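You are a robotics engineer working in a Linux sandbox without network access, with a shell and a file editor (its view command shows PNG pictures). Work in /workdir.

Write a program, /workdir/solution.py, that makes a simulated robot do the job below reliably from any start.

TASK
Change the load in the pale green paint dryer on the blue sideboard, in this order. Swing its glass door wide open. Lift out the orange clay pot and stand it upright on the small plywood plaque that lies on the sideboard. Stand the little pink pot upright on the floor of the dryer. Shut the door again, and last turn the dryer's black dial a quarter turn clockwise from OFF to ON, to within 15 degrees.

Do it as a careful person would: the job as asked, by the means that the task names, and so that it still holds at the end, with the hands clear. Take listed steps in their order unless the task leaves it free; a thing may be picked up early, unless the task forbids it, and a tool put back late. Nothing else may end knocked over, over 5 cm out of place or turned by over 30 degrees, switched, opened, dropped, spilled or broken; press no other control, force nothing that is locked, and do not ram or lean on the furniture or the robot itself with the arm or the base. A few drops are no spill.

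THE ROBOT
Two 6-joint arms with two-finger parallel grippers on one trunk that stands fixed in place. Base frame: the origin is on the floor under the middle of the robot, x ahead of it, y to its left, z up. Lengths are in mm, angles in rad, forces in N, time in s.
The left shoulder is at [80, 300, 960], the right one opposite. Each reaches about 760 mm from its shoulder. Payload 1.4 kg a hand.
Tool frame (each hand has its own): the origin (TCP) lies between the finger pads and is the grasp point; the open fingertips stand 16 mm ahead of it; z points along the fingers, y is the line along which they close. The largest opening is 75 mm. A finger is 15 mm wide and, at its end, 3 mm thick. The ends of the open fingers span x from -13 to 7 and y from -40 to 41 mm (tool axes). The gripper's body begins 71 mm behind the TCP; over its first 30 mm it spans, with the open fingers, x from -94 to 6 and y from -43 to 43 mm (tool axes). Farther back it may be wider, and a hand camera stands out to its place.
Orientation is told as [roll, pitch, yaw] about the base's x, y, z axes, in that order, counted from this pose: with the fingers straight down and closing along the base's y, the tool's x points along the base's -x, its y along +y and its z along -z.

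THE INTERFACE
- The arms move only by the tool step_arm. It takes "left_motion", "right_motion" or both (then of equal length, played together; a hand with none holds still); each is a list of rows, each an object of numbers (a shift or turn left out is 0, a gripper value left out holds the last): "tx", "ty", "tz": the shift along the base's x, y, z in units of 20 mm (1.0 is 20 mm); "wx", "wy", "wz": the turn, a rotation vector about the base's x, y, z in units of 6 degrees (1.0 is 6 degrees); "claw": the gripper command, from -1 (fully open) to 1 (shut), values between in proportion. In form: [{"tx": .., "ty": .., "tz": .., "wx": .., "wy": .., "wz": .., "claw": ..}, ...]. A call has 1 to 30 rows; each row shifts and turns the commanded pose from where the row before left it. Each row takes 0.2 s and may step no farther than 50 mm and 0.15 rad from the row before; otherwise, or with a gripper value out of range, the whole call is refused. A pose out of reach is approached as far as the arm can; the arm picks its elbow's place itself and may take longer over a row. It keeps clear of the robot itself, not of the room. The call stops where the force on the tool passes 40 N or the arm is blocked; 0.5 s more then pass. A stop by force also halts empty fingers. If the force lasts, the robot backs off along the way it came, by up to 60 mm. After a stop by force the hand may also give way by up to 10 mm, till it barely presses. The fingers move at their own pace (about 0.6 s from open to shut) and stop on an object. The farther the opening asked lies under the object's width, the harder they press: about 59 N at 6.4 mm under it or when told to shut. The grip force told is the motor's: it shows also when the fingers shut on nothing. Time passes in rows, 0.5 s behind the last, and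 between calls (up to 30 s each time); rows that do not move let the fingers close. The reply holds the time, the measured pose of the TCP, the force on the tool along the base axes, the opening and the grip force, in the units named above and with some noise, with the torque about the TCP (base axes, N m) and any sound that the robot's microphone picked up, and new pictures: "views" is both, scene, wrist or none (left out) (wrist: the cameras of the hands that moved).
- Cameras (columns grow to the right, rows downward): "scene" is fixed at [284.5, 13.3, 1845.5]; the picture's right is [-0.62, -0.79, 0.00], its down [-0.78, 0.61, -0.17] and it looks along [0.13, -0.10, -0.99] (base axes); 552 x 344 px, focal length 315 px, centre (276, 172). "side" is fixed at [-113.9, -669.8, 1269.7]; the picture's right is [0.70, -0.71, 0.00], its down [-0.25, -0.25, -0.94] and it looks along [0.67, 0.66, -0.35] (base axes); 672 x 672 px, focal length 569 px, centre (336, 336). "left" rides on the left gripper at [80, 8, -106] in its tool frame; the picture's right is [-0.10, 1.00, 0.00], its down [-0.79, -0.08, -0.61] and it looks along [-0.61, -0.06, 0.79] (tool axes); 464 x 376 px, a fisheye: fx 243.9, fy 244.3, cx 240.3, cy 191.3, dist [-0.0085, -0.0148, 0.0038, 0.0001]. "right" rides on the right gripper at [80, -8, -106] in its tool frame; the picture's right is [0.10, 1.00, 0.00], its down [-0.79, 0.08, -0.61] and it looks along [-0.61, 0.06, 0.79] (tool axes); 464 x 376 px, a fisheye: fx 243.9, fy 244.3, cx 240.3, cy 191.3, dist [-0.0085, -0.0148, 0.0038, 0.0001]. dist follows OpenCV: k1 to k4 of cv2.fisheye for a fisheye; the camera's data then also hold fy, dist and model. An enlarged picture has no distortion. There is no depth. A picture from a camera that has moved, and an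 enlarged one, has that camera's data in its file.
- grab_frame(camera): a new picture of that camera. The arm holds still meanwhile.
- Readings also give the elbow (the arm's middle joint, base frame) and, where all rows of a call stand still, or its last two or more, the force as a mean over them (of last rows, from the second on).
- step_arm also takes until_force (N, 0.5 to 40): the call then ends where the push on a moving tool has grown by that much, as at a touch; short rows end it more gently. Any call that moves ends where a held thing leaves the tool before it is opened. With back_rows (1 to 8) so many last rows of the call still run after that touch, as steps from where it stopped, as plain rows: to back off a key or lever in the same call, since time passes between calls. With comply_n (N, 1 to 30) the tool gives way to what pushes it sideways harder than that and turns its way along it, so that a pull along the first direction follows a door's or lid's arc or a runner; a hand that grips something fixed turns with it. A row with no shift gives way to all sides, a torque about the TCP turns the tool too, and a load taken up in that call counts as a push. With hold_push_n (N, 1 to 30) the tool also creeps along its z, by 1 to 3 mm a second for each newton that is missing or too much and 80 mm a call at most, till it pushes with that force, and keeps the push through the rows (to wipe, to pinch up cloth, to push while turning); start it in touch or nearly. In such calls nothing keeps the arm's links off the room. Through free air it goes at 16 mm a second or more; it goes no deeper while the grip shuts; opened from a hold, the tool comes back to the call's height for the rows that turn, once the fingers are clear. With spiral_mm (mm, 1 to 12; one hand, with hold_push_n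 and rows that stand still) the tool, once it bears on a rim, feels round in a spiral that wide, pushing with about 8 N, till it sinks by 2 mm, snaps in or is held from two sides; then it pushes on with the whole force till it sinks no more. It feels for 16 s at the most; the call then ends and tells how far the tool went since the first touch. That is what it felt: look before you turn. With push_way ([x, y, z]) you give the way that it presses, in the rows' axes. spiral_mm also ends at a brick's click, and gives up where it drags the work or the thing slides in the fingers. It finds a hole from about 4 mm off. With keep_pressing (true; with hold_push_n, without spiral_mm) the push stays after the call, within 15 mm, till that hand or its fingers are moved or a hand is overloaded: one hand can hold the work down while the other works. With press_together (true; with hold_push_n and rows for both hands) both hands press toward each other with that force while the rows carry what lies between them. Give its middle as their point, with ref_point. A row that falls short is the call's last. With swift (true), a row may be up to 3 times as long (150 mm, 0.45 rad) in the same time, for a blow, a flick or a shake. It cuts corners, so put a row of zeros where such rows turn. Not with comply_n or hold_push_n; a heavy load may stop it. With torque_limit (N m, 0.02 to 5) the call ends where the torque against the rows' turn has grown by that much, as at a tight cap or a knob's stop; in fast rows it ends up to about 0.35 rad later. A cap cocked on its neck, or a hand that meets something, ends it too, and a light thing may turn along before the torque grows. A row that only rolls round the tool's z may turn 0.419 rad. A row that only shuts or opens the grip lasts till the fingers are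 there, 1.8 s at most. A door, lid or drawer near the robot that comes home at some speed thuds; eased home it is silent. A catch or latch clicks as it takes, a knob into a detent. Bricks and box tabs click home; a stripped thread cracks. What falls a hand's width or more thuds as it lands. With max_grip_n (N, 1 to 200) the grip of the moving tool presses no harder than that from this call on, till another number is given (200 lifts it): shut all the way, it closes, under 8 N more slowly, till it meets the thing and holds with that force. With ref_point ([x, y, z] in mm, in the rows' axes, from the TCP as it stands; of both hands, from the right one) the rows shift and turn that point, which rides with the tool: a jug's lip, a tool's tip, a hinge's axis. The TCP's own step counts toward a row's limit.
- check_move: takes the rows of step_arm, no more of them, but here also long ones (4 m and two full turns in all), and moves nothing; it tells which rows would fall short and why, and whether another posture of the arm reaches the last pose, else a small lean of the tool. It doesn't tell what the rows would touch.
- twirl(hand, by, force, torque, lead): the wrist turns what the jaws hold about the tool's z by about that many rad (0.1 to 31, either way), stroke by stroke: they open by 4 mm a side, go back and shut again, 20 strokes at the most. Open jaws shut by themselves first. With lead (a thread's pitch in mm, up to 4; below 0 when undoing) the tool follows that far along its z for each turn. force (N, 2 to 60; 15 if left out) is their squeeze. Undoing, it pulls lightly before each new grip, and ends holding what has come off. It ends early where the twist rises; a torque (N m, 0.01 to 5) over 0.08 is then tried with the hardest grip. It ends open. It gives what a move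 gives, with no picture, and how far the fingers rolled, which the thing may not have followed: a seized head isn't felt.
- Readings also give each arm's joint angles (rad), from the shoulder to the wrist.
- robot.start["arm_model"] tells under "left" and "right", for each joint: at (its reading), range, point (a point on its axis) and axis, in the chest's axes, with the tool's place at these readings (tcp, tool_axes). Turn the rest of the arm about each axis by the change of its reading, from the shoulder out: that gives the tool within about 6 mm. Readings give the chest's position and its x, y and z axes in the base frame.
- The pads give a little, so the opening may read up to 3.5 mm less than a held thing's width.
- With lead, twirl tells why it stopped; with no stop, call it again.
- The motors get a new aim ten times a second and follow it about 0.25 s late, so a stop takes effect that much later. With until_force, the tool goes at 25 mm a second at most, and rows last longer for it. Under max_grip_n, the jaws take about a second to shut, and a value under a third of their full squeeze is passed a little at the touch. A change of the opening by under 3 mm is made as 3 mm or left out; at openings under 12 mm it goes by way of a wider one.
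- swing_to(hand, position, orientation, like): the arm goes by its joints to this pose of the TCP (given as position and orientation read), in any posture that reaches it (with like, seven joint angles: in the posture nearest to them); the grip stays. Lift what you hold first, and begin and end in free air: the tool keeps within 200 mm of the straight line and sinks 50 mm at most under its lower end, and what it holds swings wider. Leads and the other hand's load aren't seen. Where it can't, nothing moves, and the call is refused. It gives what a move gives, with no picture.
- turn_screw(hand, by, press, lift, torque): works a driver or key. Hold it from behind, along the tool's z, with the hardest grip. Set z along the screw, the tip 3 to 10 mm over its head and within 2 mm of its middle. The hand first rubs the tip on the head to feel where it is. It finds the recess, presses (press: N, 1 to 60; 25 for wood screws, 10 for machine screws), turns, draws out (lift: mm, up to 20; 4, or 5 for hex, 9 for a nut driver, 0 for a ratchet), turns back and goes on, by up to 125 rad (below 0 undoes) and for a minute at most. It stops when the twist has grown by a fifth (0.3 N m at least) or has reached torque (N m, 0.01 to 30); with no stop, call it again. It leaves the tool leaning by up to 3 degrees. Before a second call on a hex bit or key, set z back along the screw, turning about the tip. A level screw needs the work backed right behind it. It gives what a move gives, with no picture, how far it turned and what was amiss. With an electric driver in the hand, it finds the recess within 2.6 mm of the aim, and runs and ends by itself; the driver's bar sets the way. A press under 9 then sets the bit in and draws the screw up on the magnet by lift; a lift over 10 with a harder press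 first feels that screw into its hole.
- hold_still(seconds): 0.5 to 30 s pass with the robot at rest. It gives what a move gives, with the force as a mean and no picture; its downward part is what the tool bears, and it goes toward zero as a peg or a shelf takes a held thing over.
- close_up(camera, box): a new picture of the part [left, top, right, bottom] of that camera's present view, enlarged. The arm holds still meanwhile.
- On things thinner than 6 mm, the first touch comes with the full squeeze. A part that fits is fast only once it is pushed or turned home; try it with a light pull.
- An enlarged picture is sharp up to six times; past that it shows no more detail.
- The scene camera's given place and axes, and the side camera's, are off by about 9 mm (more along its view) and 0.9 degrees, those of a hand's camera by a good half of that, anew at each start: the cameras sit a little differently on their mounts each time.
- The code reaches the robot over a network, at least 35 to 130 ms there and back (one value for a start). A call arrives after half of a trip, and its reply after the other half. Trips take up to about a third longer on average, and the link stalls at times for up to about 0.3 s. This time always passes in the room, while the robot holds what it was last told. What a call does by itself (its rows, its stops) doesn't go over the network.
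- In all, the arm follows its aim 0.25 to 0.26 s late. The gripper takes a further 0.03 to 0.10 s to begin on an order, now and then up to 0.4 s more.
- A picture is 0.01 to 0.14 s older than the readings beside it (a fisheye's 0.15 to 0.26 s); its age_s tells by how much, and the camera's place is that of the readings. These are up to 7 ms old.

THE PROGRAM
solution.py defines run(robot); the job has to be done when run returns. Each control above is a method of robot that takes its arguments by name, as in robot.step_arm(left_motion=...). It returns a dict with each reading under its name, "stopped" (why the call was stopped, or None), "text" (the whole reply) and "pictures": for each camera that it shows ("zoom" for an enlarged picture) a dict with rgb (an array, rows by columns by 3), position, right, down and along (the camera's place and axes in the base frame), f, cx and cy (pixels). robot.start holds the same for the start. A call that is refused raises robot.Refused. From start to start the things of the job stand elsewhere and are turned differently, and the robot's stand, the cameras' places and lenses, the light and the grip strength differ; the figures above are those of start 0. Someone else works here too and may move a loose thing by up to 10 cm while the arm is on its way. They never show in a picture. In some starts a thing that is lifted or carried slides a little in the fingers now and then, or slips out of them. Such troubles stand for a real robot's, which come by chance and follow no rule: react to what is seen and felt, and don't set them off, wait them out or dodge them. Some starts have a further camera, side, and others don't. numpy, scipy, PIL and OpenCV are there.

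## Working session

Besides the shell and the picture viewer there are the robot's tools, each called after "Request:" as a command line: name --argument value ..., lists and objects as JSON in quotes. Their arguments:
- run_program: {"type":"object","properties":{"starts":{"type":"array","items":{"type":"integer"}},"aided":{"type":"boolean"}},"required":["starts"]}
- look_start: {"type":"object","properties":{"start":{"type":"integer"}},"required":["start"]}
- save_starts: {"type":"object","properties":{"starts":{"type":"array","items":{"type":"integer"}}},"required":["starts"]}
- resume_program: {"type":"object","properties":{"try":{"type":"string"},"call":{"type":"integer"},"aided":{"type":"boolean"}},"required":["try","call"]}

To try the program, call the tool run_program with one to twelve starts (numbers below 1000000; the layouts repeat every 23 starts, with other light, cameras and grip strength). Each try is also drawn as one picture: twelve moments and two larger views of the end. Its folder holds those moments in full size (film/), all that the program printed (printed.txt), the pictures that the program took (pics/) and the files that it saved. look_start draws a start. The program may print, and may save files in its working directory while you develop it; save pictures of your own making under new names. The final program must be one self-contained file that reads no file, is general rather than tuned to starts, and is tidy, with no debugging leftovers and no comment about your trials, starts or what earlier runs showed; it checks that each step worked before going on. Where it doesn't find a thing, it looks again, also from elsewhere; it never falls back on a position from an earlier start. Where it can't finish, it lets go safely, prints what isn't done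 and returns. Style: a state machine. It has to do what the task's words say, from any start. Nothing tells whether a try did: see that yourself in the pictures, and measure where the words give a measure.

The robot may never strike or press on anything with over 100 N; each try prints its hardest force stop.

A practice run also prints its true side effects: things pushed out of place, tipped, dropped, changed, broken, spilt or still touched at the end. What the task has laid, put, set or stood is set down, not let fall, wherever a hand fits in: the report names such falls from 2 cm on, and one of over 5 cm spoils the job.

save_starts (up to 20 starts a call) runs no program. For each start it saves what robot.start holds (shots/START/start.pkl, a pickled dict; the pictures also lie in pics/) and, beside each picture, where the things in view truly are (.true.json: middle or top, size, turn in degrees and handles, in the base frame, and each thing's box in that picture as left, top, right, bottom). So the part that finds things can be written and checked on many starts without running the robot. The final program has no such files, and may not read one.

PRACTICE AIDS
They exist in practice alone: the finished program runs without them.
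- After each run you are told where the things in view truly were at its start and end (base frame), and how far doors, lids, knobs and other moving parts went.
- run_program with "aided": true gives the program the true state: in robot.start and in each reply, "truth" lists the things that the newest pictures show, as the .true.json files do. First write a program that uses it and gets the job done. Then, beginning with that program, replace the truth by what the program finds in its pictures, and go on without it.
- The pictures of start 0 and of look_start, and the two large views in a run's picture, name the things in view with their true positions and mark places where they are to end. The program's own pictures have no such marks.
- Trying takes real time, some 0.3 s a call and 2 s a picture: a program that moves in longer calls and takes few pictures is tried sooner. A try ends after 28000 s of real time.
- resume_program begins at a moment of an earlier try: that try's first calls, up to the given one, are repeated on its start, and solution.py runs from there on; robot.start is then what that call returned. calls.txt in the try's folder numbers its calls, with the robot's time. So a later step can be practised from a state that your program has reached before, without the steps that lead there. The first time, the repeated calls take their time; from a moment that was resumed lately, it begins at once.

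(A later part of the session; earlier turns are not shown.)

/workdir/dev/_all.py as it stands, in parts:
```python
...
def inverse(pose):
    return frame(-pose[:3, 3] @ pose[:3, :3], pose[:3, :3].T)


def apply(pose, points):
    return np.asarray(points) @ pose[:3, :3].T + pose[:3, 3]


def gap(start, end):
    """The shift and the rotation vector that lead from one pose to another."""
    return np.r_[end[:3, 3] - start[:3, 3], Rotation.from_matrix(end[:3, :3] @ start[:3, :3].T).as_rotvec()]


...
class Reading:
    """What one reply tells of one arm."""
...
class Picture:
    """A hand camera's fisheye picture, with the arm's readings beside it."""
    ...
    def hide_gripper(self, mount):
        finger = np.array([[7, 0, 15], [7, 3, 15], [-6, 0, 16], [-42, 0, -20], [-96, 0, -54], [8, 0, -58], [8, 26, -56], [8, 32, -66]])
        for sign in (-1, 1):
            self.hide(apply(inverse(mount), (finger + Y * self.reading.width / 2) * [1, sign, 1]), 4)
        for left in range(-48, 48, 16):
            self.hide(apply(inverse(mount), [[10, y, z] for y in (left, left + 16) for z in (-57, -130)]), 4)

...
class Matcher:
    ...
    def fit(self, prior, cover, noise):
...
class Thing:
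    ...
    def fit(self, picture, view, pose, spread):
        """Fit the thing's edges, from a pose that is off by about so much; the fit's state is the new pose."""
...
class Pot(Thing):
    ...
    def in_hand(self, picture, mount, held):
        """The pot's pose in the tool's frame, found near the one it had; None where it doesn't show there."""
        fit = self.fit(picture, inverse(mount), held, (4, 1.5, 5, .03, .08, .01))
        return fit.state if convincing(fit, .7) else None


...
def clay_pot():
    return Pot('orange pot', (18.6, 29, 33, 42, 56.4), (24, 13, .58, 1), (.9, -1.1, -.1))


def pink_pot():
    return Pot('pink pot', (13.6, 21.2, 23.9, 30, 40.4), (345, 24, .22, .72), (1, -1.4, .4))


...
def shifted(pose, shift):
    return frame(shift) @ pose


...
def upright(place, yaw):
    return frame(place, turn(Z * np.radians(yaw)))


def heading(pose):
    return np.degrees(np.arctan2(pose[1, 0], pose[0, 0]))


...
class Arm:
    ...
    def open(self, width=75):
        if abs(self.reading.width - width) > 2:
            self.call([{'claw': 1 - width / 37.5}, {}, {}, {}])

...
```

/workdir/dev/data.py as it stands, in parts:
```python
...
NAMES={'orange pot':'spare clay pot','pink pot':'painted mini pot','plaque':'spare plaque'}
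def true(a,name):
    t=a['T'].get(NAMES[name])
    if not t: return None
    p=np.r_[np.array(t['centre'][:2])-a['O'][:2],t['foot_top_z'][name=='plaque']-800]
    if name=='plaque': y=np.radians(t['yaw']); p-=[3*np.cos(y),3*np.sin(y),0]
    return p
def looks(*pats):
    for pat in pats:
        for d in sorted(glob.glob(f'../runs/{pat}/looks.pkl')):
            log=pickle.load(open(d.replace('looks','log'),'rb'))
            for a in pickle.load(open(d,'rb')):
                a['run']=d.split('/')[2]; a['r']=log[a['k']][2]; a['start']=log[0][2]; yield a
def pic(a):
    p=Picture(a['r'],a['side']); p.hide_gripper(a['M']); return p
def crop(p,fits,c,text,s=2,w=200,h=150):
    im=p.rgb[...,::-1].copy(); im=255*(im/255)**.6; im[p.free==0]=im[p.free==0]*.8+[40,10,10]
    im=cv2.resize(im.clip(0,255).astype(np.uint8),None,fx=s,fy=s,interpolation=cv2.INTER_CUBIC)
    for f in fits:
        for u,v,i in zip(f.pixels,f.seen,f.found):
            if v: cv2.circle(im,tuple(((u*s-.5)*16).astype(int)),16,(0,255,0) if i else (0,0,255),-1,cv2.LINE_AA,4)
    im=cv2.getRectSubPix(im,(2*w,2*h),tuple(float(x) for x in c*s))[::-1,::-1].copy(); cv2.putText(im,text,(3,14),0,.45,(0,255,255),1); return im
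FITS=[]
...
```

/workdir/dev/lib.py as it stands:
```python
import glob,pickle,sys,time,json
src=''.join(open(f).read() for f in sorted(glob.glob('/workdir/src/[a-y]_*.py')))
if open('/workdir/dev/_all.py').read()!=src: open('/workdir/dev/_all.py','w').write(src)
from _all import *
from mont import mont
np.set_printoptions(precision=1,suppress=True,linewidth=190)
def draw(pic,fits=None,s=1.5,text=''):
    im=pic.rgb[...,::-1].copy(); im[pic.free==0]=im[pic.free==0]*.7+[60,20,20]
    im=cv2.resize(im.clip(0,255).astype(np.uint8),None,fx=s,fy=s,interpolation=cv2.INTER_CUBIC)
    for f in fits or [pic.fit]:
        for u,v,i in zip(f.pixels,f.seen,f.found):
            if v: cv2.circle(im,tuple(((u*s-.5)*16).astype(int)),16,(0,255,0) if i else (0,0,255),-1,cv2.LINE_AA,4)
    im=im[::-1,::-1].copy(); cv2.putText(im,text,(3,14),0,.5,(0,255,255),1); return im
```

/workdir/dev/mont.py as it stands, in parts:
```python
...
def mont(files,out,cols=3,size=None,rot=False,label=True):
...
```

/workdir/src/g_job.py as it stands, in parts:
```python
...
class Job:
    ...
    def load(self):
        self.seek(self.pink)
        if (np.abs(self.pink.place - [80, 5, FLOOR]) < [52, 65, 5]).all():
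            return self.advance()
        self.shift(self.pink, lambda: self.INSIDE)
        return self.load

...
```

Request:
run_program --starts '[25,26,27,28,29,30,31,32,33,34,35,36]' --aided true

```text
start 25: the program ran to its end; ended at 314 s after 137 calls; force stops 0; side effects: none; picture: runs/022_start25/film.png
truly, at the start (base frame, mm): dryer door middle [632.0, 104.0, 906.0], turned to 0.0 degrees (shut 0.0, open 110.0); spare clay pot middle [690.0, 100.0, 848.0], turned 90.0 degrees; spare plaque middle [593.0, -402.0, 803.0], turned 117.0 degrees; painted mini pot middle [715.0, -142.0, 820.0], turned -127.0 degrees; dryer dial middle [631.0, -30.0, 880.0], turned to 0.0 degrees (shut 0.0, open 90.0)
truly, at the end (base frame, mm): dryer door middle [632.0, 104.0, 906.0], turned to 0.0 degrees (shut 0.0, open 110.0); spare clay pot middle [591.0, -403.0, 834.0], turned 22.0 degrees; spare plaque middle [593.0, -402.0, 803.0], turned 117.0 degrees; painted mini pot middle [678.0, 107.0, 840.0], turned -80.0 degrees; dryer dial middle [631.0, -30.0, 880.0], turned to 90.0 degrees (shut 0.0, open 90.0)
truly, parts that move: dryer door turns from 0 (shut) to 110 (open) degrees: 0 at the start, 0 to 103.8 on the way, 0 at the end; dryer dial turns from 0 (shut) to 90 (open) degrees: 0 at the start, 0 to 90 on the way, 90 at the end; lamp start key slides from 0 (shut) to 3 (open) mm: -0 at the start, -0 to -0 on the way, -0 at the end; lamp tray slides from 0 (shut) to 115 (open) mm: 0 at the start, 0 to 0 on the way, 0 at the end; dryer fan turns from 0 (shut) to 360 (open) degrees: 0 at the start, 0 to 34847 on the way, 34847 at the end; left sideboard door turns from 0 (shut) to 108 (open) degrees: 0 at the start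, 0 to 0 on the way, 0 at the end; top sideboard drawer slides from 0 (shut) to 348 (open) mm: 0 at the start, 0 to 0 on the way, 0 at the end; kitchen scale tare button slides from 0 (shut) to 2 (open) mm: -0 at the start, -0 to -0 on the way, -0 at the end
[24 58s] take left orange pot [53.6 -0.2 18.8] 382/y2/p27/h28/r0/a4/s0
[43 89s] take right orange pot [-53.  -20.7  -0.1] 15/y31/p37/h29/r0/a4/s0
[67 148s] take right pink pot [  72.7 -241.     0.1] 82/y8/p42/h26/r0/a4/s0
[88 193s] take left pink pot [-53.5 -19.9  -0.1] 168/y-24/p30/h24/r0/a4/s0
The job is done.
calls 138 time 314.4

start 26: the program ran to its end; ended at 252 s after 110 calls; force stops 0; side effects: none; picture: runs/022_start26/film.png
truly, at the start (base frame, mm): dryer door middle [632.0, 4.0, 906.0], turned to 0.0 degrees (shut 0.0, open 110.0); spare clay pot middle [690.0, 0.0, 848.0], turned 90.0 degrees; spare plaque middle [584.0, -489.0, 803.0], turned 13.0 degrees; painted mini pot middle [628.0, -282.0, 820.0], turned 143.0 degrees; paint dryer top [710.0, 5.0, 820.0], turned 90.0 degrees; dryer dial middle [631.0, -130.0, 880.0], turned to 0.0 degrees (shut 0.0, open 90.0)
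truly, at the end (base frame, mm): dryer door middle [632.0, 3.0, 906.0], turned to 0.0 degrees (shut 0.0, open 110.0); spare clay pot middle [580.0, -491.0, 834.0], turned 62.0 degrees; spare plaque middle [584.0, -489.0, 803.0], turned 13.0 degrees; painted mini pot middle [679.0, -10.0, 840.0], turned 150.0 degrees; paint dryer top [710.0, 5.0, 820.0], turned 90.0 degrees; dryer dial middle [631.0, -130.0, 880.0], turned to 90.0 degrees (shut 0.0, open 90.0)
truly, parts that move: dryer door turns from 0 (shut) to 110 (open) degrees: 0 at the start, 0 to 103.4 on the way, 0 at the end; dryer dial turns from 0 (shut) to 90 (open) degrees: 0 at the start, 0 to 90 on the way, 90 at the end; lamp start key slides from 0 (shut) to 3 (open) mm: -0 at the start, -0 to -0 on the way, -0 at the end; lamp tray slides from 0 (shut) to 115 (open) mm: 0 at the start, 0 to 0 on the way, 0 at the end; dryer fan turns from 0 (shut) to 360 (open) degrees: 0 at the start, 0 to 35147 on the way, 35147 at the end; left sideboard door turns from 0 (shut) to 108 (open) degrees: 0 at the start, 0 to 0 on the way, 0 at the end; top sideboard drawer slides from 0 (shut) to 348 (open) mm: 0 at the start, 0 to 0 on the way, 0 at the end; kitchen scale tare button slides from 0 (shut) to 2 (open) mm: -0 at the start, -0 to -0 on the way, -0 at the end
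[24 59s] take right orange pot [52.9 -0.3 19.3] 339/y5/p27/h28/r0/a4/s0
[41 100s] SLID orange pot [-2.6  0.9  4.4  0.  -2.   0. ] err [4.9 0.4 1.7]
[47 110s] SLID orange pot [ 2.5 -0.7 -3.7 -0.   2.3 -0. ] err [-1.7  0.4  1.4]
[53 119s] take right pink pot [ -11.4 -281.7    0.5] 163/y2/p30/h24/r0/a4/s0
The job is done.
calls 111 time 252.4

start 27: the program ran to its end; ended at 245 s after 110 calls; force stops 0; side effects: none; picture: runs/022_start27/film.png
truly, at the start (base frame, mm): dryer door middle [632.0, 4.0, 906.0], turned to 0.0 degrees (shut 0.0, open 110.0); spare clay pot middle [690.0, 0.0, 848.0], turned 90.0 degrees; spare plaque middle [617.0, -436.0, 803.0], turned 60.0 degrees; painted mini pot middle [617.0, -229.0, 820.0], turned 70.0 degrees; dryer dial middle [631.0, -130.0, 880.0], turned to 0.0 degrees (shut 0.0, open 90.0)
truly, at the end (base frame, mm): dryer door middle [633.0, 4.0, 906.0], turned to 0.0 degrees (shut 0.0, open 110.0); spare clay pot middle [616.0, -439.0, 834.0], turned 75.0 degrees; spare plaque middle [617.0, -436.0, 803.0], turned 60.0 degrees; painted mini pot middle [680.0, 4.0, 840.0], turned 64.0 degrees; paint dryer top [710.0, 5.0, 820.0], turned 90.0 degrees; dryer dial middle [632.0, -130.0, 880.0], turned to 90.0 degrees (shut 0.0, open 90.0)
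truly, parts that move: dryer door turns from 0 (shut) to 110 (open) degrees: 0 at the start, 0 to 104.7 on the way, 0 at the end; dryer dial turns from 0 (shut) to 90 (open) degrees: 0 at the start, 0 to 90 on the way, 90 at the end; lamp start key slides from 0 (shut) to 3 (open) mm: -0 at the start, -0 to -0 on the way, -0 at the end; lamp tray slides from 0 (shut) to 115 (open) mm: 0 at the start, 0 to 0 on the way, 0 at the end; dryer fan turns from 0 (shut) to 360 (open) degrees: 0 at the start, 0 to 34907 on the way, 34907 at the end; left sideboard door turns from 0 (shut) to 108 (open) degrees: 0 at the start, 0 to 0 on the way, 0 at the end; top sideboard drawer slides from 0 (shut) to 348 (open) mm: 0 at the start, 0 to 0 on the way, 0 at the end; kitchen scale tare button slides from 0 (shut) to 2 (open) mm: -0 at the start, -0 to -0 on the way, -0 at the end
[24 59s] take right orange pot [46.8  0.5 20.2] 140/y1/p30/h28/r0/a4/s-0
[52 116s] take right pink pot [ -21.6 -228.7   -0.1] 171/y7/p30/h24/r0/a4/s0
[72 154s] SLID pink pot [ 3.   0.5 -2.7 -0.   1.5 -0. ] err [-3.1  0.5 -2.2]
[74 156s] SLID pink pot [-3.  -0.5  2.7  0.  -1.6  0. ] err [ 1.3  0.7 -0.2]
The job is done.
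calls 111 time 244.9

start 28: the program ran to its end; ended at 320 s after 135 calls; force stops 0; side effects: none; picture: runs/022_start28/film.png
truly, at the start (base frame, mm): dryer door middle [632.0, 54.0, 906.0], turned to 0.0 degrees (shut 0.0, open 110.0); spare clay pot middle [690.0, 50.0, 848.0], turned 90.0 degrees; spare plaque middle [608.0, -329.0, 803.0], turned 101.0 degrees; painted mini pot middle [731.0, -181.0, 820.0], turned -154.0 degrees; paint dryer top [710.0, 55.0, 820.0], turned 90.0 degrees; dryer dial middle [631.0, -80.0, 880.0], turned to 0.0 degrees (shut 0.0, open 90.0)
truly, at the end (base frame, mm): dryer door middle [632.0, 54.0, 906.0], turned to 0.0 degrees (shut 0.0, open 110.0); spare clay pot middle [609.0, -332.0, 834.0], turned 28.0 degrees; spare plaque middle [608.0, -329.0, 803.0], turned 101.0 degrees; painted mini pot middle [679.0, 55.0, 840.0], turned -127.0 degrees; paint dryer top [710.0, 55.0, 820.0], turned 90.0 degrees; dryer dial middle [631.0, -80.0, 880.0], turned to 90.0 degrees (shut 0.0, open 90.0)
truly, parts that move: dryer door turns from 0 (shut) to 110 (open) degrees: 0 at the start, 0 to 104.8 on the way, 0 at the end; dryer dial turns from 0 (shut) to 90 (open) degrees: 0 at the start, 0 to 90 on the way, 90 at the end; lamp start key slides from 0 (shut) to 3 (open) mm: -0 at the start, -0 to -0 on the way, -0 at the end; lamp tray slides from 0 (shut) to 115 (open) mm: 0 at the start, 0 to 0 on the way, 0 at the end; dryer fan turns from 0 (shut) to 360 (open) degrees: 0 at the start, 0 to 36436.6 on the way, 36436.6 at the end; left sideboard door turns from 0 (shut) to 108 (open) degrees: 0 at the start, 0 to 0 on the way, 0 at the end; top sideboard drawer slides from 0 (shut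) to 348 (open) mm: 0 at the start, 0 to 0 on the way, 0 at the end
[24 60s] take left orange pot [50.1 -0.6 19.9] 256/y-2/p27/h28/r0/a4/s0
[43 94s] take right orange pot [-56.2 -20.6   0.2] 11/y33/p37/h29/r0/a4/s0
[66 151s] take right pink pot [  89.  -233.3   -0.4] 147/y30/p37/h31/r0/a4/s0
[89 198s] take left pink pot [-55.6 -21.   -0.1] 168/y-27/p30/h24/r0/a4/s0
The job is done.
calls 136 time 319.8

start 29: the program ran to its end; ended at 311 s after 133 calls; force stops 0; side effects: none; picture: runs/022_start29/film.png
truly, at the start (base frame, mm): dryer door middle [632.0, 54.0, 906.0], turned to 0.0 degrees (shut 0.0, open 110.0); spare clay pot middle [690.0, 50.0, 848.0], turned 90.0 degrees; spare plaque middle [617.0, -381.0, 803.0], turned -38.0 degrees; painted mini pot middle [675.0, -198.0, 820.0], turned 9.0 degrees; paint dryer top [710.0, 55.0, 820.0], turned 90.0 degrees; dryer dial middle [631.0, -80.0, 880.0], turned to 0.0 degrees (shut 0.0, open 90.0)
truly, at the end (base frame, mm): dryer door middle [632.0, 53.0, 906.0], turned to 0.0 degrees (shut 0.0, open 110.0); spare clay pot middle [610.0, -377.0, 834.0], turned 26.0 degrees; spare plaque middle [617.0, -381.0, 803.0], turned -38.0 degrees; painted mini pot middle [680.0, 54.0, 840.0], turned 57.0 degrees; paint dryer top [710.0, 55.0, 820.0], turned 90.0 degrees; dryer dial middle [631.0, -80.0, 880.0], turned to 90.0 degrees (shut 0.0, open 90.0)
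truly, parts that move: dryer door turns from 0 (shut) to 110 (open) degrees: 0 at the start, 0 to 104.8 on the way, 0 at the end; dryer dial turns from 0 (shut) to 90 (open) degrees: 0 at the start, 0 to 90 on the way, 90 at the end; lamp start key slides from 0 (shut) to 3 (open) mm: -0 at the start, -0 to -0 on the way, -0 at the end; lamp tray slides from 0 (shut) to 115 (open) mm: 0 at the start, 0 to 0 on the way, 0 at the end; dryer fan turns from 0 (shut) to 360 (open) degrees: 0 at the start, 0 to 35027 on the way, 35027 at the end; left sideboard door turns from 0 (shut) to 108 (open) degrees: 0 at the start, 0 to 0 on the way, 0 at the end; top sideboard drawer slides from 0 (shut) to 348 (open) mm: 0 at the start, 0 to 0 on the way, 0 at the end; kitchen scale tare button slides from 0 (shut) to 2 (open) mm: -0 at the start, -0 to -0 on the way, -0 at the end
[24 58s] take left orange pot [52.  -0.2 19.6] 287/y-1/p27/h28/r0/a4/s0
[36 79s] SLID orange pot [ 0.9 -0.5  3.4  0.   1.6 -0. ] err [13.7 -4.4 -7.2]
[38 82s] SLID orange pot [0. 0. 0. 0. 0. 0.] err [13.2 -7.4 -5.1]
[42 89s] take right orange pot [-65.8 -13.6  -0.1] 10/y33/p37/h29/r0/a4/s0
[64 145s] take right pink pot [  33.8 -249.9    0. ] 72/y9/p42/h26/r0/a4/s0
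[85 190s] take left pink pot [-54.3 -18.7  -0.1] 167/y-27/p30/h24/r0/a4/s0
[99 223s] SLID pink pot [ 3.8 -0.9 -3.2  0.   0.6 -0. ] err [-4.2  0.8 -0.8]
[101 226s] SLID pink pot [-3.8  0.7  3.2 -0.  -1.4  0. ] err [0.7 0.  0.4]
The job is done.
calls 134 time 310.9

start 30: the program ran to its end; ended at 242 s after 101 calls; force stops 0; side effects: none; picture: runs/022_start30/film.png
truly, at the start (base frame, mm): dryer door middle [632.0, 54.0, 906.0], turned to 0.0 degrees (shut 0.0, open 110.0); spare clay pot middle [690.0, 50.0, 848.0], turned 90.0 degrees; spare plaque middle [574.0, -340.0, 803.0], turned 102.0 degrees; painted mini pot middle [572.0, -230.0, 820.0], turned 29.0 degrees; paint dryer top [710.0, 55.0, 820.0], turned 90.0 degrees; dryer dial middle [631.0, -80.0, 880.0], turned to 0.0 degrees (shut 0.0, open 90.0)
truly, at the end (base frame, mm): dryer door middle [632.0, 53.0, 906.0], turned to 0.0 degrees (shut 0.0, open 110.0); spare clay pot middle [574.0, -342.0, 834.0], turned 76.0 degrees; spare plaque middle [574.0, -340.0, 803.0], turned 102.0 degrees; painted mini pot middle [681.0, 37.0, 840.0], turned 35.0 degrees; paint dryer top [710.0, 55.0, 820.0], turned 90.0 degrees; dryer dial middle [631.0, -80.0, 880.0], turned to 90.0 degrees (shut 0.0, open 90.0)
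truly, parts that move: dryer door turns from 0 (shut) to 110 (open) degrees: 0 at the start, 0 to 104.7 on the way, 0 at the end; dryer dial turns from 0 (shut) to 90 (open) degrees: 0 at the start, 0 to 90 on the way, 90 at the end; lamp start key slides from 0 (shut) to 3 (open) mm: -0 at the start, -0 to -0 on the way, -0 at the end; lamp tray slides from 0 (shut) to 115 (open) mm: 0 at the start, 0 to 0 on the way, 0 at the end; dryer fan turns from 0 (shut) to 360 (open) degrees: 0 at the start, 0 to 35416.9 on the way, 35416.9 at the end; left sideboard door turns from 0 (shut) to 108 (open) degrees: 0 at the start, 0 to 0 on the way, 0 at the end; top sideboard drawer slides from 0 (shut) to 348 (open) mm: 0 at the start, 0 to 0 on the way, 0 at the end; kitchen scale tare button slides from 0 (shut) to 2 (open) mm: -0 at the start, -0 to -0 on the way, -0 at the end
[24 59s] take right orange pot [49.2  0.  20.2] 333/y9/p24/h35/r0/a4/s-0
[47 113s] take right pink pot [ -67.7 -280.8    0.6] 177/y8/p30/h24/r0/a4/s0
The job is done.
calls 102 time 242.3

start 31: the program ran to its end; ended at 343 s after 142 calls; force stops 0; side effects: none; picture: runs/022_start31/film.png
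truly, at the start (base frame, mm): dryer door middle [632.0, 54.0, 906.0], turned to 0.0 degrees (shut 0.0, open 110.0); spare clay pot middle [690.0, 50.0, 848.0], turned 90.0 degrees; spare plaque middle [573.0, -440.0, 803.0], turned 9.0 degrees; painted mini pot middle [677.0, -195.0, 820.0], turned 173.0 degrees; dryer dial middle [631.0, -80.0, 880.0], turned to 0.0 degrees (shut 0.0, open 90.0)
truly, at the end (base frame, mm): dryer door middle [632.0, 53.0, 906.0], turned to 0.0 degrees (shut 0.0, open 110.0); spare clay pot middle [568.0, -440.0, 834.0], turned 12.0 degrees; spare plaque middle [573.0, -440.0, 803.0], turned 9.0 degrees; painted mini pot middle [679.0, 53.0, 840.0], turned -134.0 degrees; paint dryer top [710.0, 55.0, 820.0], turned 90.0 degrees; dryer dial middle [631.0, -80.0, 880.0], turned to 90.0 degrees (shut 0.0, open 90.0)
truly, parts that move: dryer door turns from 0 (shut) to 110 (open) degrees: 0 at the start, 0 to 104.5 on the way, 0 at the end; dryer dial turns from 0 (shut) to 90 (open) degrees: 0 at the start, 0 to 90 on the way, 90 at the end; lamp start key slides from 0 (shut) to 3 (open) mm: -0 at the start, -0 to -0 on the way, -0 at the end; lamp tray slides from 0 (shut) to 115 (open) mm: 0 at the start, 0 to 0 on the way, 0 at the end; dryer fan turns from 0 (shut) to 360 (open) degrees: 0 at the start, 0 to 36076.7 on the way, 36076.7 at the end; left sideboard door turns from 0 (shut) to 108 (open) degrees: 0 at the start, 0 to 0 on the way, 0 at the end; top sideboard drawer slides from 0 (shut) to 348 (open) mm: 0 at the start, 0 to 0 on the way, 0 at the end; kitchen scale tare button slides from 0 (shut) to 2 (open) mm: -0 at the start, -0 to -0 on the way, -0 at the end
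[24 60s] take left orange pot [51.8 -0.1 19.3] 315/y-3/p27/h28/r0/a4/s0
[41 92s] take right orange pot [-54.4 -19.7   0.2] 13/y27/p37/h29/r0/a4/s0
[44 113s] MOVED orange pot [-55. -20.   0.] [-53.  66.   0.] hand [-127.4  -61.4   80.4]
[44 113s] take right orange pot [-54.3  64.7   0.6] 19/y43/p33/h29/r0/a4/s0
[69 166s] take right pink pot [  37.  -244.9    0.2] 71/y4/p42/h26/r0/a4/s0
[93 216s] take left pink pot [-57.  -21.4  -0.2] 170/y-29/p30/h24/r0/a4/s0
The job is done.
calls 143 time 342.5

start 32: the program ran to its end; ended at 254 s after 109 calls; force stops 0; side effects: none; picture: runs/022_start32/film.png
truly, at the start (base frame, mm): dryer door middle [582.0, 104.0, 906.0], turned to 0.0 degrees (shut 0.0, open 110.0); spare clay pot middle [640.0, 100.0, 848.0], turned 90.0 degrees; spare plaque middle [526.0, -357.0, 803.0], turned -160.0 degrees; painted mini pot middle [523.0, -161.0, 820.0], turned 79.0 degrees; dryer dial middle [581.0, -30.0, 880.0], turned to 0.0 degrees (shut 0.0, open 90.0)
truly, at the end (base frame, mm): dryer door middle [581.0, 102.0, 906.0], turned to 0.0 degrees (shut 0.0, open 110.0); spare clay pot middle [529.0, -354.0, 834.0], turned 73.0 degrees; spare plaque middle [526.0, -357.0, 803.0], turned -159.0 degrees; painted mini pot middle [626.0, 104.0, 840.0], turned 120.0 degrees; paint dryer top [658.0, 104.0, 820.0], turned 91.0 degrees; dryer dial middle [581.0, -32.0, 880.0], turned to 90.0 degrees (shut 0.0, open 90.0); lamp start key middle [680.0, -380.0, 902.0], slid to -0.0 (shut 0.0, open 3.0); lamp tray middle [677.0, -330.0, 821.0], slid to 0.0 (shut 0.0, open 115.0); UV resin lamp middle [710.0, -330.0, 850.0], turned -90.0 degrees
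truly, parts that move: dryer door turns from 0 (shut) to 110 (open) degrees: 0 at the start, 0 to 106.7 on the way, 0 at the end; dryer dial turns from 0 (shut) to 90 (open) degrees: 0 at the start, 0 to 90 on the way, 90 at the end; lamp start key slides from 0 (shut) to 3 (open) mm: -0 at the start, -0 to -0 on the way, -0 at the end; lamp tray slides from 0 (shut) to 115 (open) mm: 0 at the start, 0 to 0 on the way, 0 at the end; dryer fan turns from 0 (shut) to 360 (open) degrees: 0 at the start, 0 to 35926.8 on the way, 35926.8 at the end; left sideboard door turns from 0 (shut) to 108 (open) degrees: 0 at the start, 0 to 0 on the way, 0 at the end; top sideboard drawer slides from 0 (shut) to 348 (open) mm: 0 at the start, 0 to 0 on the way, 0 at the end; kitchen scale tare button slides from 0 (shut) to 2 (open) mm: -0 at the start, -0 to -0 on the way, -0 at the end
[25 60s] take right orange pot [50.6 -0.  20.1] 284/y10/p27/h28/r0/a4/s0
[44 106s] SLID orange pot [-2.6 -0.4  5.1 -0.  -1.3  0. ] err [1.8 1.1 0.4]
[54 122s] take left pink pot [ -66.  -258.2    0. ] 165/y-45/p30/h24/r0/a4/s0
The job is done.
calls 110 time 253.8

start 33: the program ran to its end; ended at 283 s after 122 calls; force stops 0; side effects: none; picture: runs/022_start33/film.png
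truly, at the start (base frame, mm): dryer door middle [632.0, 54.0, 906.0], turned to 0.0 degrees (shut 0.0, open 110.0); spare clay pot middle [690.0, 50.0, 848.0], turned 90.0 degrees; spare plaque middle [604.0, -323.0, 803.0], turned 76.0 degrees; painted mini pot middle [573.0, -229.0, 820.0], turned -92.0 degrees; dryer dial middle [631.0, -80.0, 880.0], turned to 0.0 degrees (shut 0.0, open 90.0)
truly, at the end (base frame, mm): dryer door middle [632.0, 54.0, 906.0], turned to 0.0 degrees (shut 0.0, open 110.0); spare clay pot middle [602.0, -326.0, 834.0], turned 46.0 degrees; spare plaque middle [605.0, -323.0, 803.0], turned 76.0 degrees; painted mini pot middle [682.0, 56.0, 840.0], turned -86.0 degrees; paint dryer top [710.0, 55.0, 820.0], turned 90.0 degrees; dryer dial middle [631.0, -80.0, 880.0], turned to 90.0 degrees (shut 0.0, open 90.0)
truly, parts that move: dryer door turns from 0 (shut) to 110 (open) degrees: 0 at the start, 0 to 104.8 on the way, 0 at the end; dryer dial turns from 0 (shut) to 90 (open) degrees: 0 at the start, 0 to 90 on the way, 90 at the end; lamp start key slides from 0 (shut) to 3 (open) mm: -0 at the start, -0 to -0 on the way, -0 at the end; lamp tray slides from 0 (shut) to 115 (open) mm: 0 at the start, 0 to 0 on the way, 0 at the end; dryer fan turns from 0 (shut) to 360 (open) degrees: 0 at the start, 0 to 35566.8 on the way, 35566.8 at the end; left sideboard door turns from 0 (shut) to 108 (open) degrees: 0 at the start, 0 to 0 on the way, 0 at the end; top sideboard drawer slides from 0 (shut) to 348 (open) mm: 0 at the start, 0 to 0 on the way, 0 at the end
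[24 60s] take left orange pot [49.6 -0.3 19.9] 255/y-2/p27/h28/r0/a4/s0
[39 86s] SLID orange pot [15.5 -3.6  5.1 -0.   4.8  0. ] err [-1.6 -1.4  0.5]
[43 93s] take right orange pot [-53.7 -24.1  -0.1] 12/y27/p37/h29/r0/a4/s0
[67 151s] take right pink pot [ -65.5 -278.8   -0.8] 241/y8/p27/h30/r0/a4/s-0
[85 191s] SLID pink pot [ 4.  -1.5 -3.   0.   0.6 -0. ] err [-3.1 -2.4 -0.5]
The job is done.
calls 123 time 282.9

start 34: the program ran to its end; ended at 339 s after 157 calls; force stops 0; side effects: none; picture: runs/022_start34/film.png
truly, at the start (base frame, mm): dryer door middle [582.0, 104.0, 906.0], turned to 0.0 degrees (shut 0.0, open 110.0); spare clay pot middle [640.0, 100.0, 848.0], turned 90.0 degrees; spare plaque middle [527.0, -233.0, 803.0], turned -165.0 degrees; painted mini pot middle [615.0, -117.0, 820.0], turned -87.0 degrees; paint dryer top [660.0, 105.0, 820.0], turned 90.0 degrees; dryer dial middle [581.0, -30.0, 880.0], turned to 0.0 degrees (shut 0.0, open 90.0)
truly, at the end (base frame, mm): dryer door middle [582.0, 103.0, 906.0], turned to 0.0 degrees (shut 0.0, open 110.0); spare clay pot middle [530.0, -232.0, 834.0], turned 46.0 degrees; spare plaque middle [527.0, -233.0, 803.0], turned -165.0 degrees; painted mini pot middle [640.0, 109.0, 840.0], turned -100.0 degrees; paint dryer top [660.0, 105.0, 820.0], turned 90.0 degrees; dryer dial middle [581.0, -30.0, 880.0], turned to 90.0 degrees (shut 0.0, open 90.0); lamp start key middle [680.0, -380.0, 902.0], slid to -0.0 (shut 0.0, open 3.0); lamp tray middle [677.0, -330.0, 821.0], slid to 0.0 (shut 0.0, open 115.0)
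truly, parts that move: dryer door turns from 0 (shut) to 110 (open) degrees: 0 at the start, 0 to 105.3 on the way, 0 at the end; dryer dial turns from 0 (shut) to 90 (open) degrees: 0 at the start, 0 to 90 on the way, 90 at the end; lamp start key slides from 0 (shut) to 3 (open) mm: -0 at the start, -0 to -0 on the way, -0 at the end; lamp tray slides from 0 (shut) to 115 (open) mm: 0 at the start, 0 to 0 on the way, 0 at the end; dryer fan turns from 0 (shut) to 360 (open) degrees: 0 at the start, 0 to 37036.5 on the way, 37036.5 at the end; left sideboard door turns from 0 (shut) to 108 (open) degrees: 0 at the start, 0 to 0 on the way, 0 at the end; top sideboard drawer slides from 0 (shut) to 348 (open) mm: 0 at the start, 0 to 0 on the way, 0 at the end
[24 59s] take left orange pot [50.5 -0.1 19.6] 281/y1/p27/h28/r0/a4/s0
[45 98s] SLID orange pot [-2.1 -1.   3.7 -0.  -1.7 -0. ] err [-1.5 -1.   2.4]
Trouble: the orange pot cannot be set down as it is held
[50 109s] SLID orange pot [ 1.7 -0.7 -3.9  0.   0.   0. ] err [ 1.5  1.7 -0. ]
[56 120s] take left orange pot [-53.6 -22.   -0.2] 20/y-25/p27/h28/r0/a4/s0
[80 161s] take right pink pot [  24.5 -216.8    0.3] 290/y73/p49/h34/r-6/a16/s-0
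[100 209s] take left pink pot [-49.3 -19.    0.1] 165/y-20/p30/h24/r0/a4/s0
The job is done.
calls 158 time 339.0

start 35: the program ran to its end; ended at 261 s after 108 calls; force stops 0; side effects: none; picture: runs/022_start35/film.png
truly, at the start (base frame, mm): dryer door middle [582.0, 54.0, 906.0], turned to 0.0 degrees (shut 0.0, open 110.0); spare clay pot middle [640.0, 50.0, 848.0], turned 90.0 degrees; spare plaque middle [563.0, -375.0, 803.0], turned -23.0 degrees; painted mini pot middle [526.0, -148.0, 820.0], turned -34.0 degrees; dryer dial middle [581.0, -80.0, 880.0], turned to 0.0 degrees (shut 0.0, open 90.0)
truly, at the end (base frame, mm): dryer door middle [582.0, 54.0, 906.0], turned to 0.0 degrees (shut 0.0, open 110.0); spare clay pot middle [561.0, -375.0, 834.0], turned 76.0 degrees; spare plaque middle [563.0, -375.0, 803.0], turned -23.0 degrees; painted mini pot middle [630.0, 56.0, 840.0], turned 6.0 degrees; dryer dial middle [581.0, -80.0, 880.0], turned to 90.0 degrees (shut 0.0, open 90.0); lamp start key middle [680.0, -430.0, 902.0], slid to -0.0 (shut 0.0, open 3.0)
truly, parts that move: dryer door turns from 0 (shut) to 110 (open) degrees: 0 at the start, 0 to 103.8 on the way, 0 at the end; dryer dial turns from 0 (shut) to 90 (open) degrees: 0 at the start, 0 to 90 on the way, 90 at the end; lamp start key slides from 0 (shut) to 3 (open) mm: -0 at the start, -0 to -0 on the way, -0 at the end; lamp tray slides from 0 (shut) to 115 (open) mm: 0 at the start, 0 to 0 on the way, 0 at the end; dryer fan turns from 0 (shut) to 360 (open) degrees: 0 at the start, 0 to 36826.5 on the way, 36826.5 at the end; left sideboard door turns from 0 (shut) to 108 (open) degrees: 0 at the start, 0 to 0 on the way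, 0 at the end; top sideboard drawer slides from 0 (shut) to 348 (open) mm: 0 at the start, 0 to 0 on the way, 0 at the end; kitchen scale tare button slides from 0 (shut) to 2 (open) mm: -0 at the start, -0 to -0 on the way, -0 at the end
[24 58s] take right orange pot [47.9  0.4 20.2] 202/y1/p30/h28/r0/a4/s-0
[50 115s] take right pink pot [ -62.1 -196.2   -0.1] 174/y18/p30/h24/r0/a4/s0
[53 125s] MOVED pink pot [ -64. -198.    0.] [ -60. -261.    0.] hand [-133.7 -220.8   81.1]
[53 125s] take left pink pot [ -59.1 -260.4   -0.7] 179/y-47/p30/h24/r0/a4/s0
The job is done.
calls 109 time 260.7

start 36: the program ran to its end; ended at 316 s after 135 calls; force stops 0; side effects: none; picture: runs/022_start36/film.png
truly, at the start (base frame, mm): dryer door middle [632.0, 54.0, 906.0], turned to 0.0 degrees (shut 0.0, open 110.0); spare clay pot middle [690.0, 50.0, 848.0], turned 90.0 degrees; spare plaque middle [596.0, -474.0, 803.0], turned -34.0 degrees; painted mini pot middle [633.0, -193.0, 820.0], turned -122.0 degrees; paint dryer top [710.0, 55.0, 820.0], turned 90.0 degrees; dryer dial middle [631.0, -80.0, 880.0], turned to 0.0 degrees (shut 0.0, open 90.0)
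truly, at the end (base frame, mm): dryer door middle [632.0, 53.0, 906.0], turned to 0.0 degrees (shut 0.0, open 110.0); spare clay pot middle [592.0, -472.0, 834.0], turned 21.0 degrees; spare plaque middle [596.0, -474.0, 803.0], turned -34.0 degrees; painted mini pot middle [679.0, 55.0, 840.0], turned -80.0 degrees; paint dryer top [710.0, 55.0, 820.0], turned 90.0 degrees; dryer dial middle [631.0, -80.0, 880.0], turned to 90.0 degrees (shut 0.0, open 90.0)
truly, parts that move: dryer door turns from 0 (shut) to 110 (open) degrees: 0 at the start, 0 to 104.2 on the way, 0 at the end; dryer dial turns from 0 (shut) to 90 (open) degrees: 0 at the start, 0 to 90 on the way, 90 at the end; lamp start key slides from 0 (shut) to 3 (open) mm: -0 at the start, -0 to -0 on the way, -0 at the end; lamp tray slides from 0 (shut) to 115 (open) mm: 0 at the start, 0 to 0 on the way, 0 at the end; dryer fan turns from 0 (shut) to 360 (open) degrees: 0 at the start, 0 to 35386.9 on the way, 35386.9 at the end; left sideboard door turns from 0 (shut) to 108 (open) degrees: 0 at the start, 0 to 0 on the way, 0 at the end; top sideboard drawer slides from 0 (shut) to 348 (open) mm: 0 at the start, 0 to 0 on the way, 0 at the end; kitchen scale tare button slides from 0 (shut) to 2 (open) mm: -0 at the start, -0 to -0 on the way, -0 at the end
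[24 60s] take left orange pot [49.  -0.1 20. ] 247/y-2/p27/h28/r0/a4/s0
[34 78s] SLID orange pot [ 3.6  0.8  5.8 -0.  -2.6 -0. ] err [1.5 0.1 0.3]
[40 90s] take right orange pot [-54.  -21.   -0.1] 11/y27/p37/h29/r0/a4/s0
[67 154s] take right pink pot [  -7.  -242.8    0. ] 71/y15/p37/h25/r0/a4/s0
[78 179s] SLID pink pot [ 1.9 -0.7  4.6  0.  -1.2 -0. ] err [0.3 1.1 4.4]
[86 194s] take left pink pot [-52.1 -19.9  -0.1] 168/y-28/p30/h24/r0/a4/s0
The job is done.
calls 136 time 316.1
```

```bash
cd /workdir/dev; grep -n "held\|let_go\|close" ../runs/022_start29/notes.txt | head -12; cat mont.py; cat > t31.py <<'E'
from lib import *
d=sys.argv[1]; ks=[int(k) for k in sys.argv[2:]]
log=pickle.load(open(d+'/log.pkl','rb')); looks={l['k']:l for l in pickle.load(open(d+'/looks.pkl','rb'))}
ims=[]
for k in ks:
    l=looks[k]; p=Picture(log[k][2],l['side']); p.hide_gripper(l['M'])
    pot=clay_pot() if p.reading.width>48 else pink_pot()
    f=pot.fit(p,inverse(l['M']),l['held'],(4,1.5,5,.03,.08,.01))
    print(k,f.found.sum(),f.seen.sum(),len(f.seen),gap(l['held'],f.state)*[1,1,1,57,57,57],p.reading.width)
    ims.append(draw(p,[f],1.5,str(k)))
cv2.imwrite('a.png',np.hstack(ims))
E
python t31.py ../runs/022_start29 34 36 38
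```

```text
10:[15 34s] close 9.8
23:[30 71s] close 63.7
28:[34 76s]    held [24.3 -1.  22.7] at [62.1 -1.7 22.7] lean [0.2 0.1] true [51.  0. 27.] 2
32:[36 79s]    held [25.2 -1.5 26.2] at [ 6.7 -9.4 27.8] lean [ 2.4 -0.4] true [-7. -5. 35.] 1
36:[38 82s]    held [25.2 -1.5 26.2] at [-57.8 -17.4  10.9] lean [ 0.2 -0.2] true [-71. -10.  16.] 3
37:[38 82s] let_go [-57.8 -17.4  10.9] [ 4.  -2.1 -2.7]
49:[49 117s] close 63.8
53:[52 120s]    held [23.6 -0.  19.2] at [-72.4 -10.    2.3] lean [-0.3 -0.1] true [-73. -10.   2.] 0
56:[54 125s]    held [22.7  0.3 19.1] at [ -80.5 -153.8   10.1] lean [-0.3 -0.1] true [ -81. -154.    9.] 1
60:[56 130s]    held [22.3 -0.1 19.5] at [ -55.7 -303.2    6.4] lean [1.2 0.1] true [ -56. -303.    4.] 3
65:[58 134s]    held [22.2  0.4 19.9] at [ -37.  -372.6   19.4] lean [-0.3 -0.1] true [ -38. -372.   18.] 1
70:[60 138s]    held [22.2 -0.2 20.1] at [ -29.6 -428.2   17.1] lean [ 0.4 -0.3] true [ -30. -427.   15.] 2
import sys,cv2,numpy as np
def mont(files,out,cols=3,size=None,rot=False,label=True):
    ims=[cv2.imread(f) if isinstance(f,str) else f for f in files]
    if size: ims=[cv2.resize(i,None,fx=size/max(i.shape[:2]),fy=size/max(i.shape[:2]),interpolation=cv2.INTER_CUBIC if size>max(i.shape[:2]) else cv2.INTER_AREA) for i in ims]
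    H=max(i.shape[0] for i in ims);W=max(i.shape[1] for i in ims)
    rows=(len(ims)+cols-1)//cols
    M=np.zeros((rows*H,cols*W,3),np.uint8)
    for k,i in enumerate(ims):
        i=i.copy()
        if rot: i=i[::-1,::-1].copy()
        if label and isinstance(files[k],str): cv2.putText(i,files[k].split('/')[-1][:-4],(3,12),0,0.4,(0,255,255),1)
        M[k//cols*H:k//cols*H+i.shape[0],k%cols*W:k%cols*W+i.shape[1]]=i
    cv2.imwrite(out,M)
if __name__=='__main__':
    mont(sys.argv[4:],sys.argv[1],int(sys.argv[2]),int(sys.argv[3]) or None)
34 31 43 58 [-0.3 -0.8 10.  -0.1  0.3  0.1] 63.4
36 32 44 58 [ 0.9 -0.5  3.4  0.1  1.6 -0.1] 63.4
38 26 46 58 [ 1.1 -0.3  3.6  0.3  2.6 -0.5] 63.4
```

View /workdir/dev/a.png

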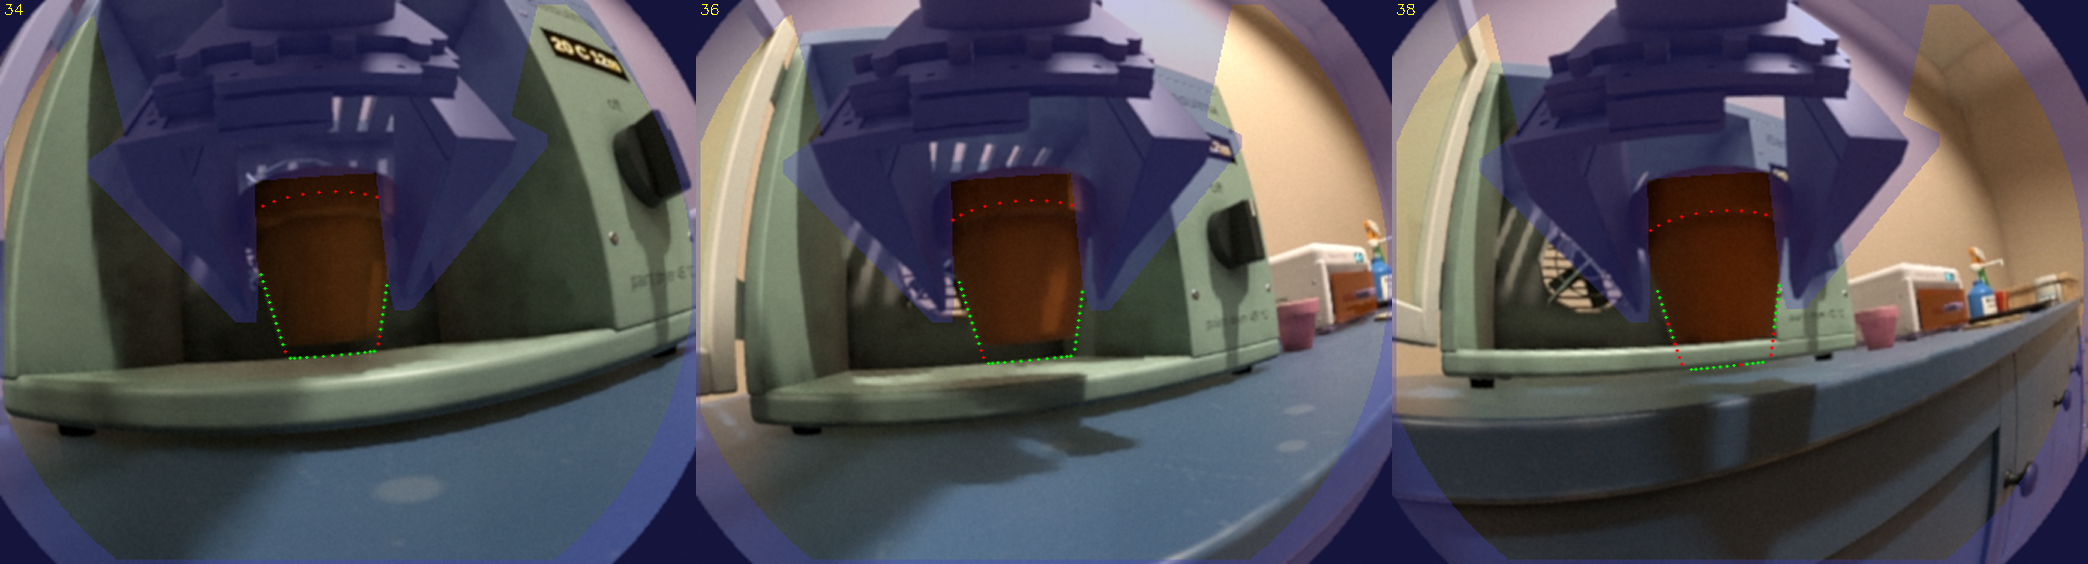

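```bash
cd /workdir/dev; cat t20.py; ls ../runs | cut -c1-3 | uniq -c | tr '\n' ' '; du -sh ../runs
```

```text
# finder: known near truth / unknown / moved
from data import *
which=sys.argv[1]; mode=sys.argv[2]; pats=sys.argv[3:]; ims=[]; rows=[]; rng=np.random.default_rng(1)
for a in looks(*pats):
    class R: start=a['start']
    j=Job(R); j.belief.state=a['state']; th={'pink':j.pink,'clay':j.clay,'plaque':j.plaque}[which]
    tr=true(a,th.name)
    if tr is None: continue
    eye=a['C'][:3,3]; d=np.linalg.norm(tr-eye)
    if d>420 or (a['held'] is not None and apart(a['tool'][:3,3],tr)<20 and which!='plaque'): continue
    if which!='plaque' and tr[2]>15 and (a['state'][7]<90 or not -90<np.interp(0,[eye[0],tr[0]],[eye[1],tr[1]])-th.radius or eye[1]>110): continue
    if behind(eye,tr[None]+Z*10,BODY)[0] and tr[2]<15: continue
    p=pic(a); V=inverse(a['C']); bodies=[b for b in a['bodies'] if which=='plaque' or abs(np.ptp(b[:,2])-th.height)>7]
    p=p.without(bodies,V,3); px=p.project(apply(V,tr+th.probes()[0]))
    vis=sample(p.free,px[None]).mean()
    if vis<.5: continue
    j.plaque.place=true(a,'plaque'); FITS.clear(); old=tr
    if mode!='new':
        w=rng.uniform(0,7); old=tr+(rng.normal(size=3)*[2,2,.5] if mode=='known' else rng.uniform(15,60)*np.array([np.cos(w),np.sin(w),0]))
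        th.lay(old,9*np.eye(3)); th.yaw=a['T']['spare plaque']['yaw']+rng.normal()*2 if which=='plaque' else 0
    raw=[]; m=th.merge; th.merge=lambda pose,eye,share:(raw.append((pose[:3,3],share)),m(pose,eye,share))
    ok=th.find(p,V,(lambda g:g[apart(g,old)<130])(j.room.ground(th)))
    e=th.place-tr if ok else None; best=max(FITS,key=lambda f:f.found.sum()) if FITS else None
    ray=(tr-eye)*[1,1,0]; ray/=np.linalg.norm(ray)
    rows.append(np.r_[d,eye[2]-tr[2],vis,[np.nan]*6 if e is None else [*e,(raw[0][0]-tr)@ray,(raw[0][0]-tr)@np.cross(Z,ray),raw[0][1]]])
    if (e is None and mode!="moved") or (e is not None and np.abs(e).max()>(6 if mode!="moved" else 8)):
        t=f"{a['run'][:3]}_{a['run'][9:]} {a['k']} h{eye[2]-tr[2]:.0f} {e}"+(f" {best.found.sum()}/{best.seen.sum()}" if best else '')
        ims.append(crop(p,[best] if best else [],px.mean(0),t,1.6,135,100))
D=np.array(rows); ok=~np.isnan(D[:,3]); E=np.abs(D[ok,3:6]).max(1); print(which,mode,len(D),'missed',(~ok).sum(),'>5:',(E>5).sum(),'>10:',(E>10).sum(),'mean',D[ok,3:6].mean(0),'std',D[ok,3:6].std(0))
if mode=='known':
  for lo,hi in ((0,150),(150,200),(200,260),(260,420)):
    for s0,s1 in ((0,.5),(.5,.75),(.75,1.1)):
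        k=ok&(D[:,0]>lo)&(D[:,0]<=hi)&(D[:,8]>s0)&(D[:,8]<=s1)
        if k.any(): print('   d',lo,hi,'share',s0,k.sum(),'range mean/rms',np.r_[D[k,6].mean(),np.sqrt((D[k,6]**2).mean())],'lat rms %.1f'%np.sqrt((D[k,7]**2).mean()))
if ims: mont(ims[::max(1,-(-len(ims)//24))],f'{which}_{mode}.png',6)
      1 003       1 004       3 005      12 006       1 007       1 008       2 009       3 010       6 011      12 012       1 013      12 014       1 015       1 016       1 017       6 018       6 019       8 020       6 021      12 022 4.1G	../runs
```

```bash
cd /workdir/dev; cat data.py; df -h /workdir | tail -1
```

```text
from lib import *
NAMES={'orange pot':'spare clay pot','pink pot':'painted mini pot','plaque':'spare plaque'}
def true(a,name):
    t=a['T'].get(NAMES[name])
    if not t: return None
    p=np.r_[np.array(t['centre'][:2])-a['O'][:2],t['foot_top_z'][name=='plaque']-800]
    if name=='plaque': y=np.radians(t['yaw']); p-=[3*np.cos(y),3*np.sin(y),0]
    return p
def looks(*pats):
    for pat in pats:
        for d in sorted(glob.glob(f'../runs/{pat}/looks.pkl')):
            log=pickle.load(open(d.replace('looks','log'),'rb'))
            for a in pickle.load(open(d,'rb')):
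                a['run']=d.split('/')[2]; a['r']=log[a['k']][2]; a['start']=log[0][2]; yield a
def pic(a):
    p=Picture(a['r'],a['side']); p.hide_gripper(a['M']); return p
def crop(p,fits,c,text,s=2,w=200,h=150):
    im=p.rgb[...,::-1].copy(); im=255*(im/255)**.6; im[p.free==0]=im[p.free==0]*.8+[40,10,10]
    im=cv2.resize(im.clip(0,255).astype(np.uint8),None,fx=s,fy=s,interpolation=cv2.INTER_CUBIC)
    for f in fits:
        for u,v,i in zip(f.pixels,f.seen,f.found):
            if v: cv2.circle(im,tuple(((u*s-.5)*16).astype(int)),16,(0,255,0) if i else (0,0,255),-1,cv2.LINE_AA,4)
    im=cv2.getRectSubPix(im,(2*w,2*h),tuple(float(x) for x in c*s))[::-1,::-1].copy(); cv2.putText(im,text,(3,14),0,.45,(0,255,255),1); return im
FITS=[]
_f=Matcher.fit
def _g(self,*a,**k):
    r=_f(self,*a,**k); FITS.append(r); return r
Matcher.fit=_g
/dev/vda        252G  6.2G   75G   8% /
```

```bash
cd /workdir/dev; cat > t32.py <<'E'
# cache of in-hand pictures
from data import *
D=[]
for a in looks('012*','014*','018*','019*','020*','021*','022*'):
    if a['held'] is None: continue
    R=Reading(a['r'],a['side']); name='orange pot' if R.width>52 else 'pink pot'
    tr=true(a,name)
    if tr is None or NAMES[name] not in {t['name'] for t in a['r']['truth']}: continue
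    t=a['T'][NAMES[name]]
    r={k:v for k,v in a['r'].items() if k not in('text',)}; r['pictures']={a['side']:a['r']['pictures'][a['side']]}
    slid=np.array(a['T']['dryer dial']['pivot'])+[0,130,-80]-a['O']
    D.append(dict(run=a['run'],k=a['k'],side=a['side'],r=r,M=a['M'],tool=a['tool'],held=a['held'],true=tr-slid,tilt=t.get('tilt'),name=name))
print(len(D)); pickle.dump(D,open('inhand.pkl','wb'))
E
python t32.py; cat > t33.py <<'E'
from data import *
D=pickle.load(open('inhand.pkl','rb')); mode=sys.argv[1]; rng=np.random.default_rng(0); rows=[]; ims=[]
for a in D:
    p=pic(a); pot=clay_pot() if a['name']=='orange pot' else pink_pot()
    P=a['tool']@a['held']; good=inverse(a['tool'])@upright(a['true'],heading(P))
    w=rng.uniform(0,7); s=rng.uniform(6,18) if mode=='slid' else rng.uniform(0,2)
    prior=shifted(good,s*np.array([np.cos(w),0,np.sin(w)])) if mode!='log' else a['held']
    FITS.clear(); h=pot.in_hand(p,a['M'],prior)
    if h is not None:
        Q=a['tool']@h; e=np.r_[(apply(Q,Z*pot.height/2)-a['true'])[:2],Q[2,3]-a['true'][2]]
    else: e=np.full(3,np.nan)
    rows.append(np.r_[e,a['name']=='pink pot'])
    if h is None or np.abs(e).max()>5:
        f=FITS[-1]; ims.append(crop(p,[f],np.array([232,150]),f"{a['run'][:3]}_{a['run'][9:]} {a['k']} {e} t{a['tilt']} {f.found.sum()}/{f.seen.sum()}",1.4,150,125))
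R=np.array(rows)
for k in (0,1):
    E=R[R[:,3]==k,:3]; ok=~np.isnan(E[:,0]); m=np.abs(E[ok]).max(1)
    print(mode,['clay','pink'][k],len(E),'none',(~ok).sum(),'>4',(m>4).sum(),'>6',(m>6).sum(),'>10',(m>10).sum(),'mean',E[ok].mean(0),'std',E[ok].std(0))
if ims: mont(ims[::max(1,-(-len(ims)//24))],f'ih_{mode}.png',6)
E
python t33.py still & python t33.py slid; wait
```

```text
1209
slid clay 1006 none 170 >4 75 >6 37 >10 10 mean [-0.1  0.1  0.9] std [2.5 1.1 1.4]
slid pink 203 none 19 >4 22 >6 11 >10 6 mean [-0.2  0.1  0.4] std [3.2 1.  1.2]
still clay 1006 none 39 >4 15 >6 5 >10 0 mean [0.1 0.1 1. ] std [1.2 0.8 1. ]
still pink 203 none 0 >4 3 >6 1 >10 0 mean [-0.   0.2  0.4] std [1.3 0.8 1. ]
```

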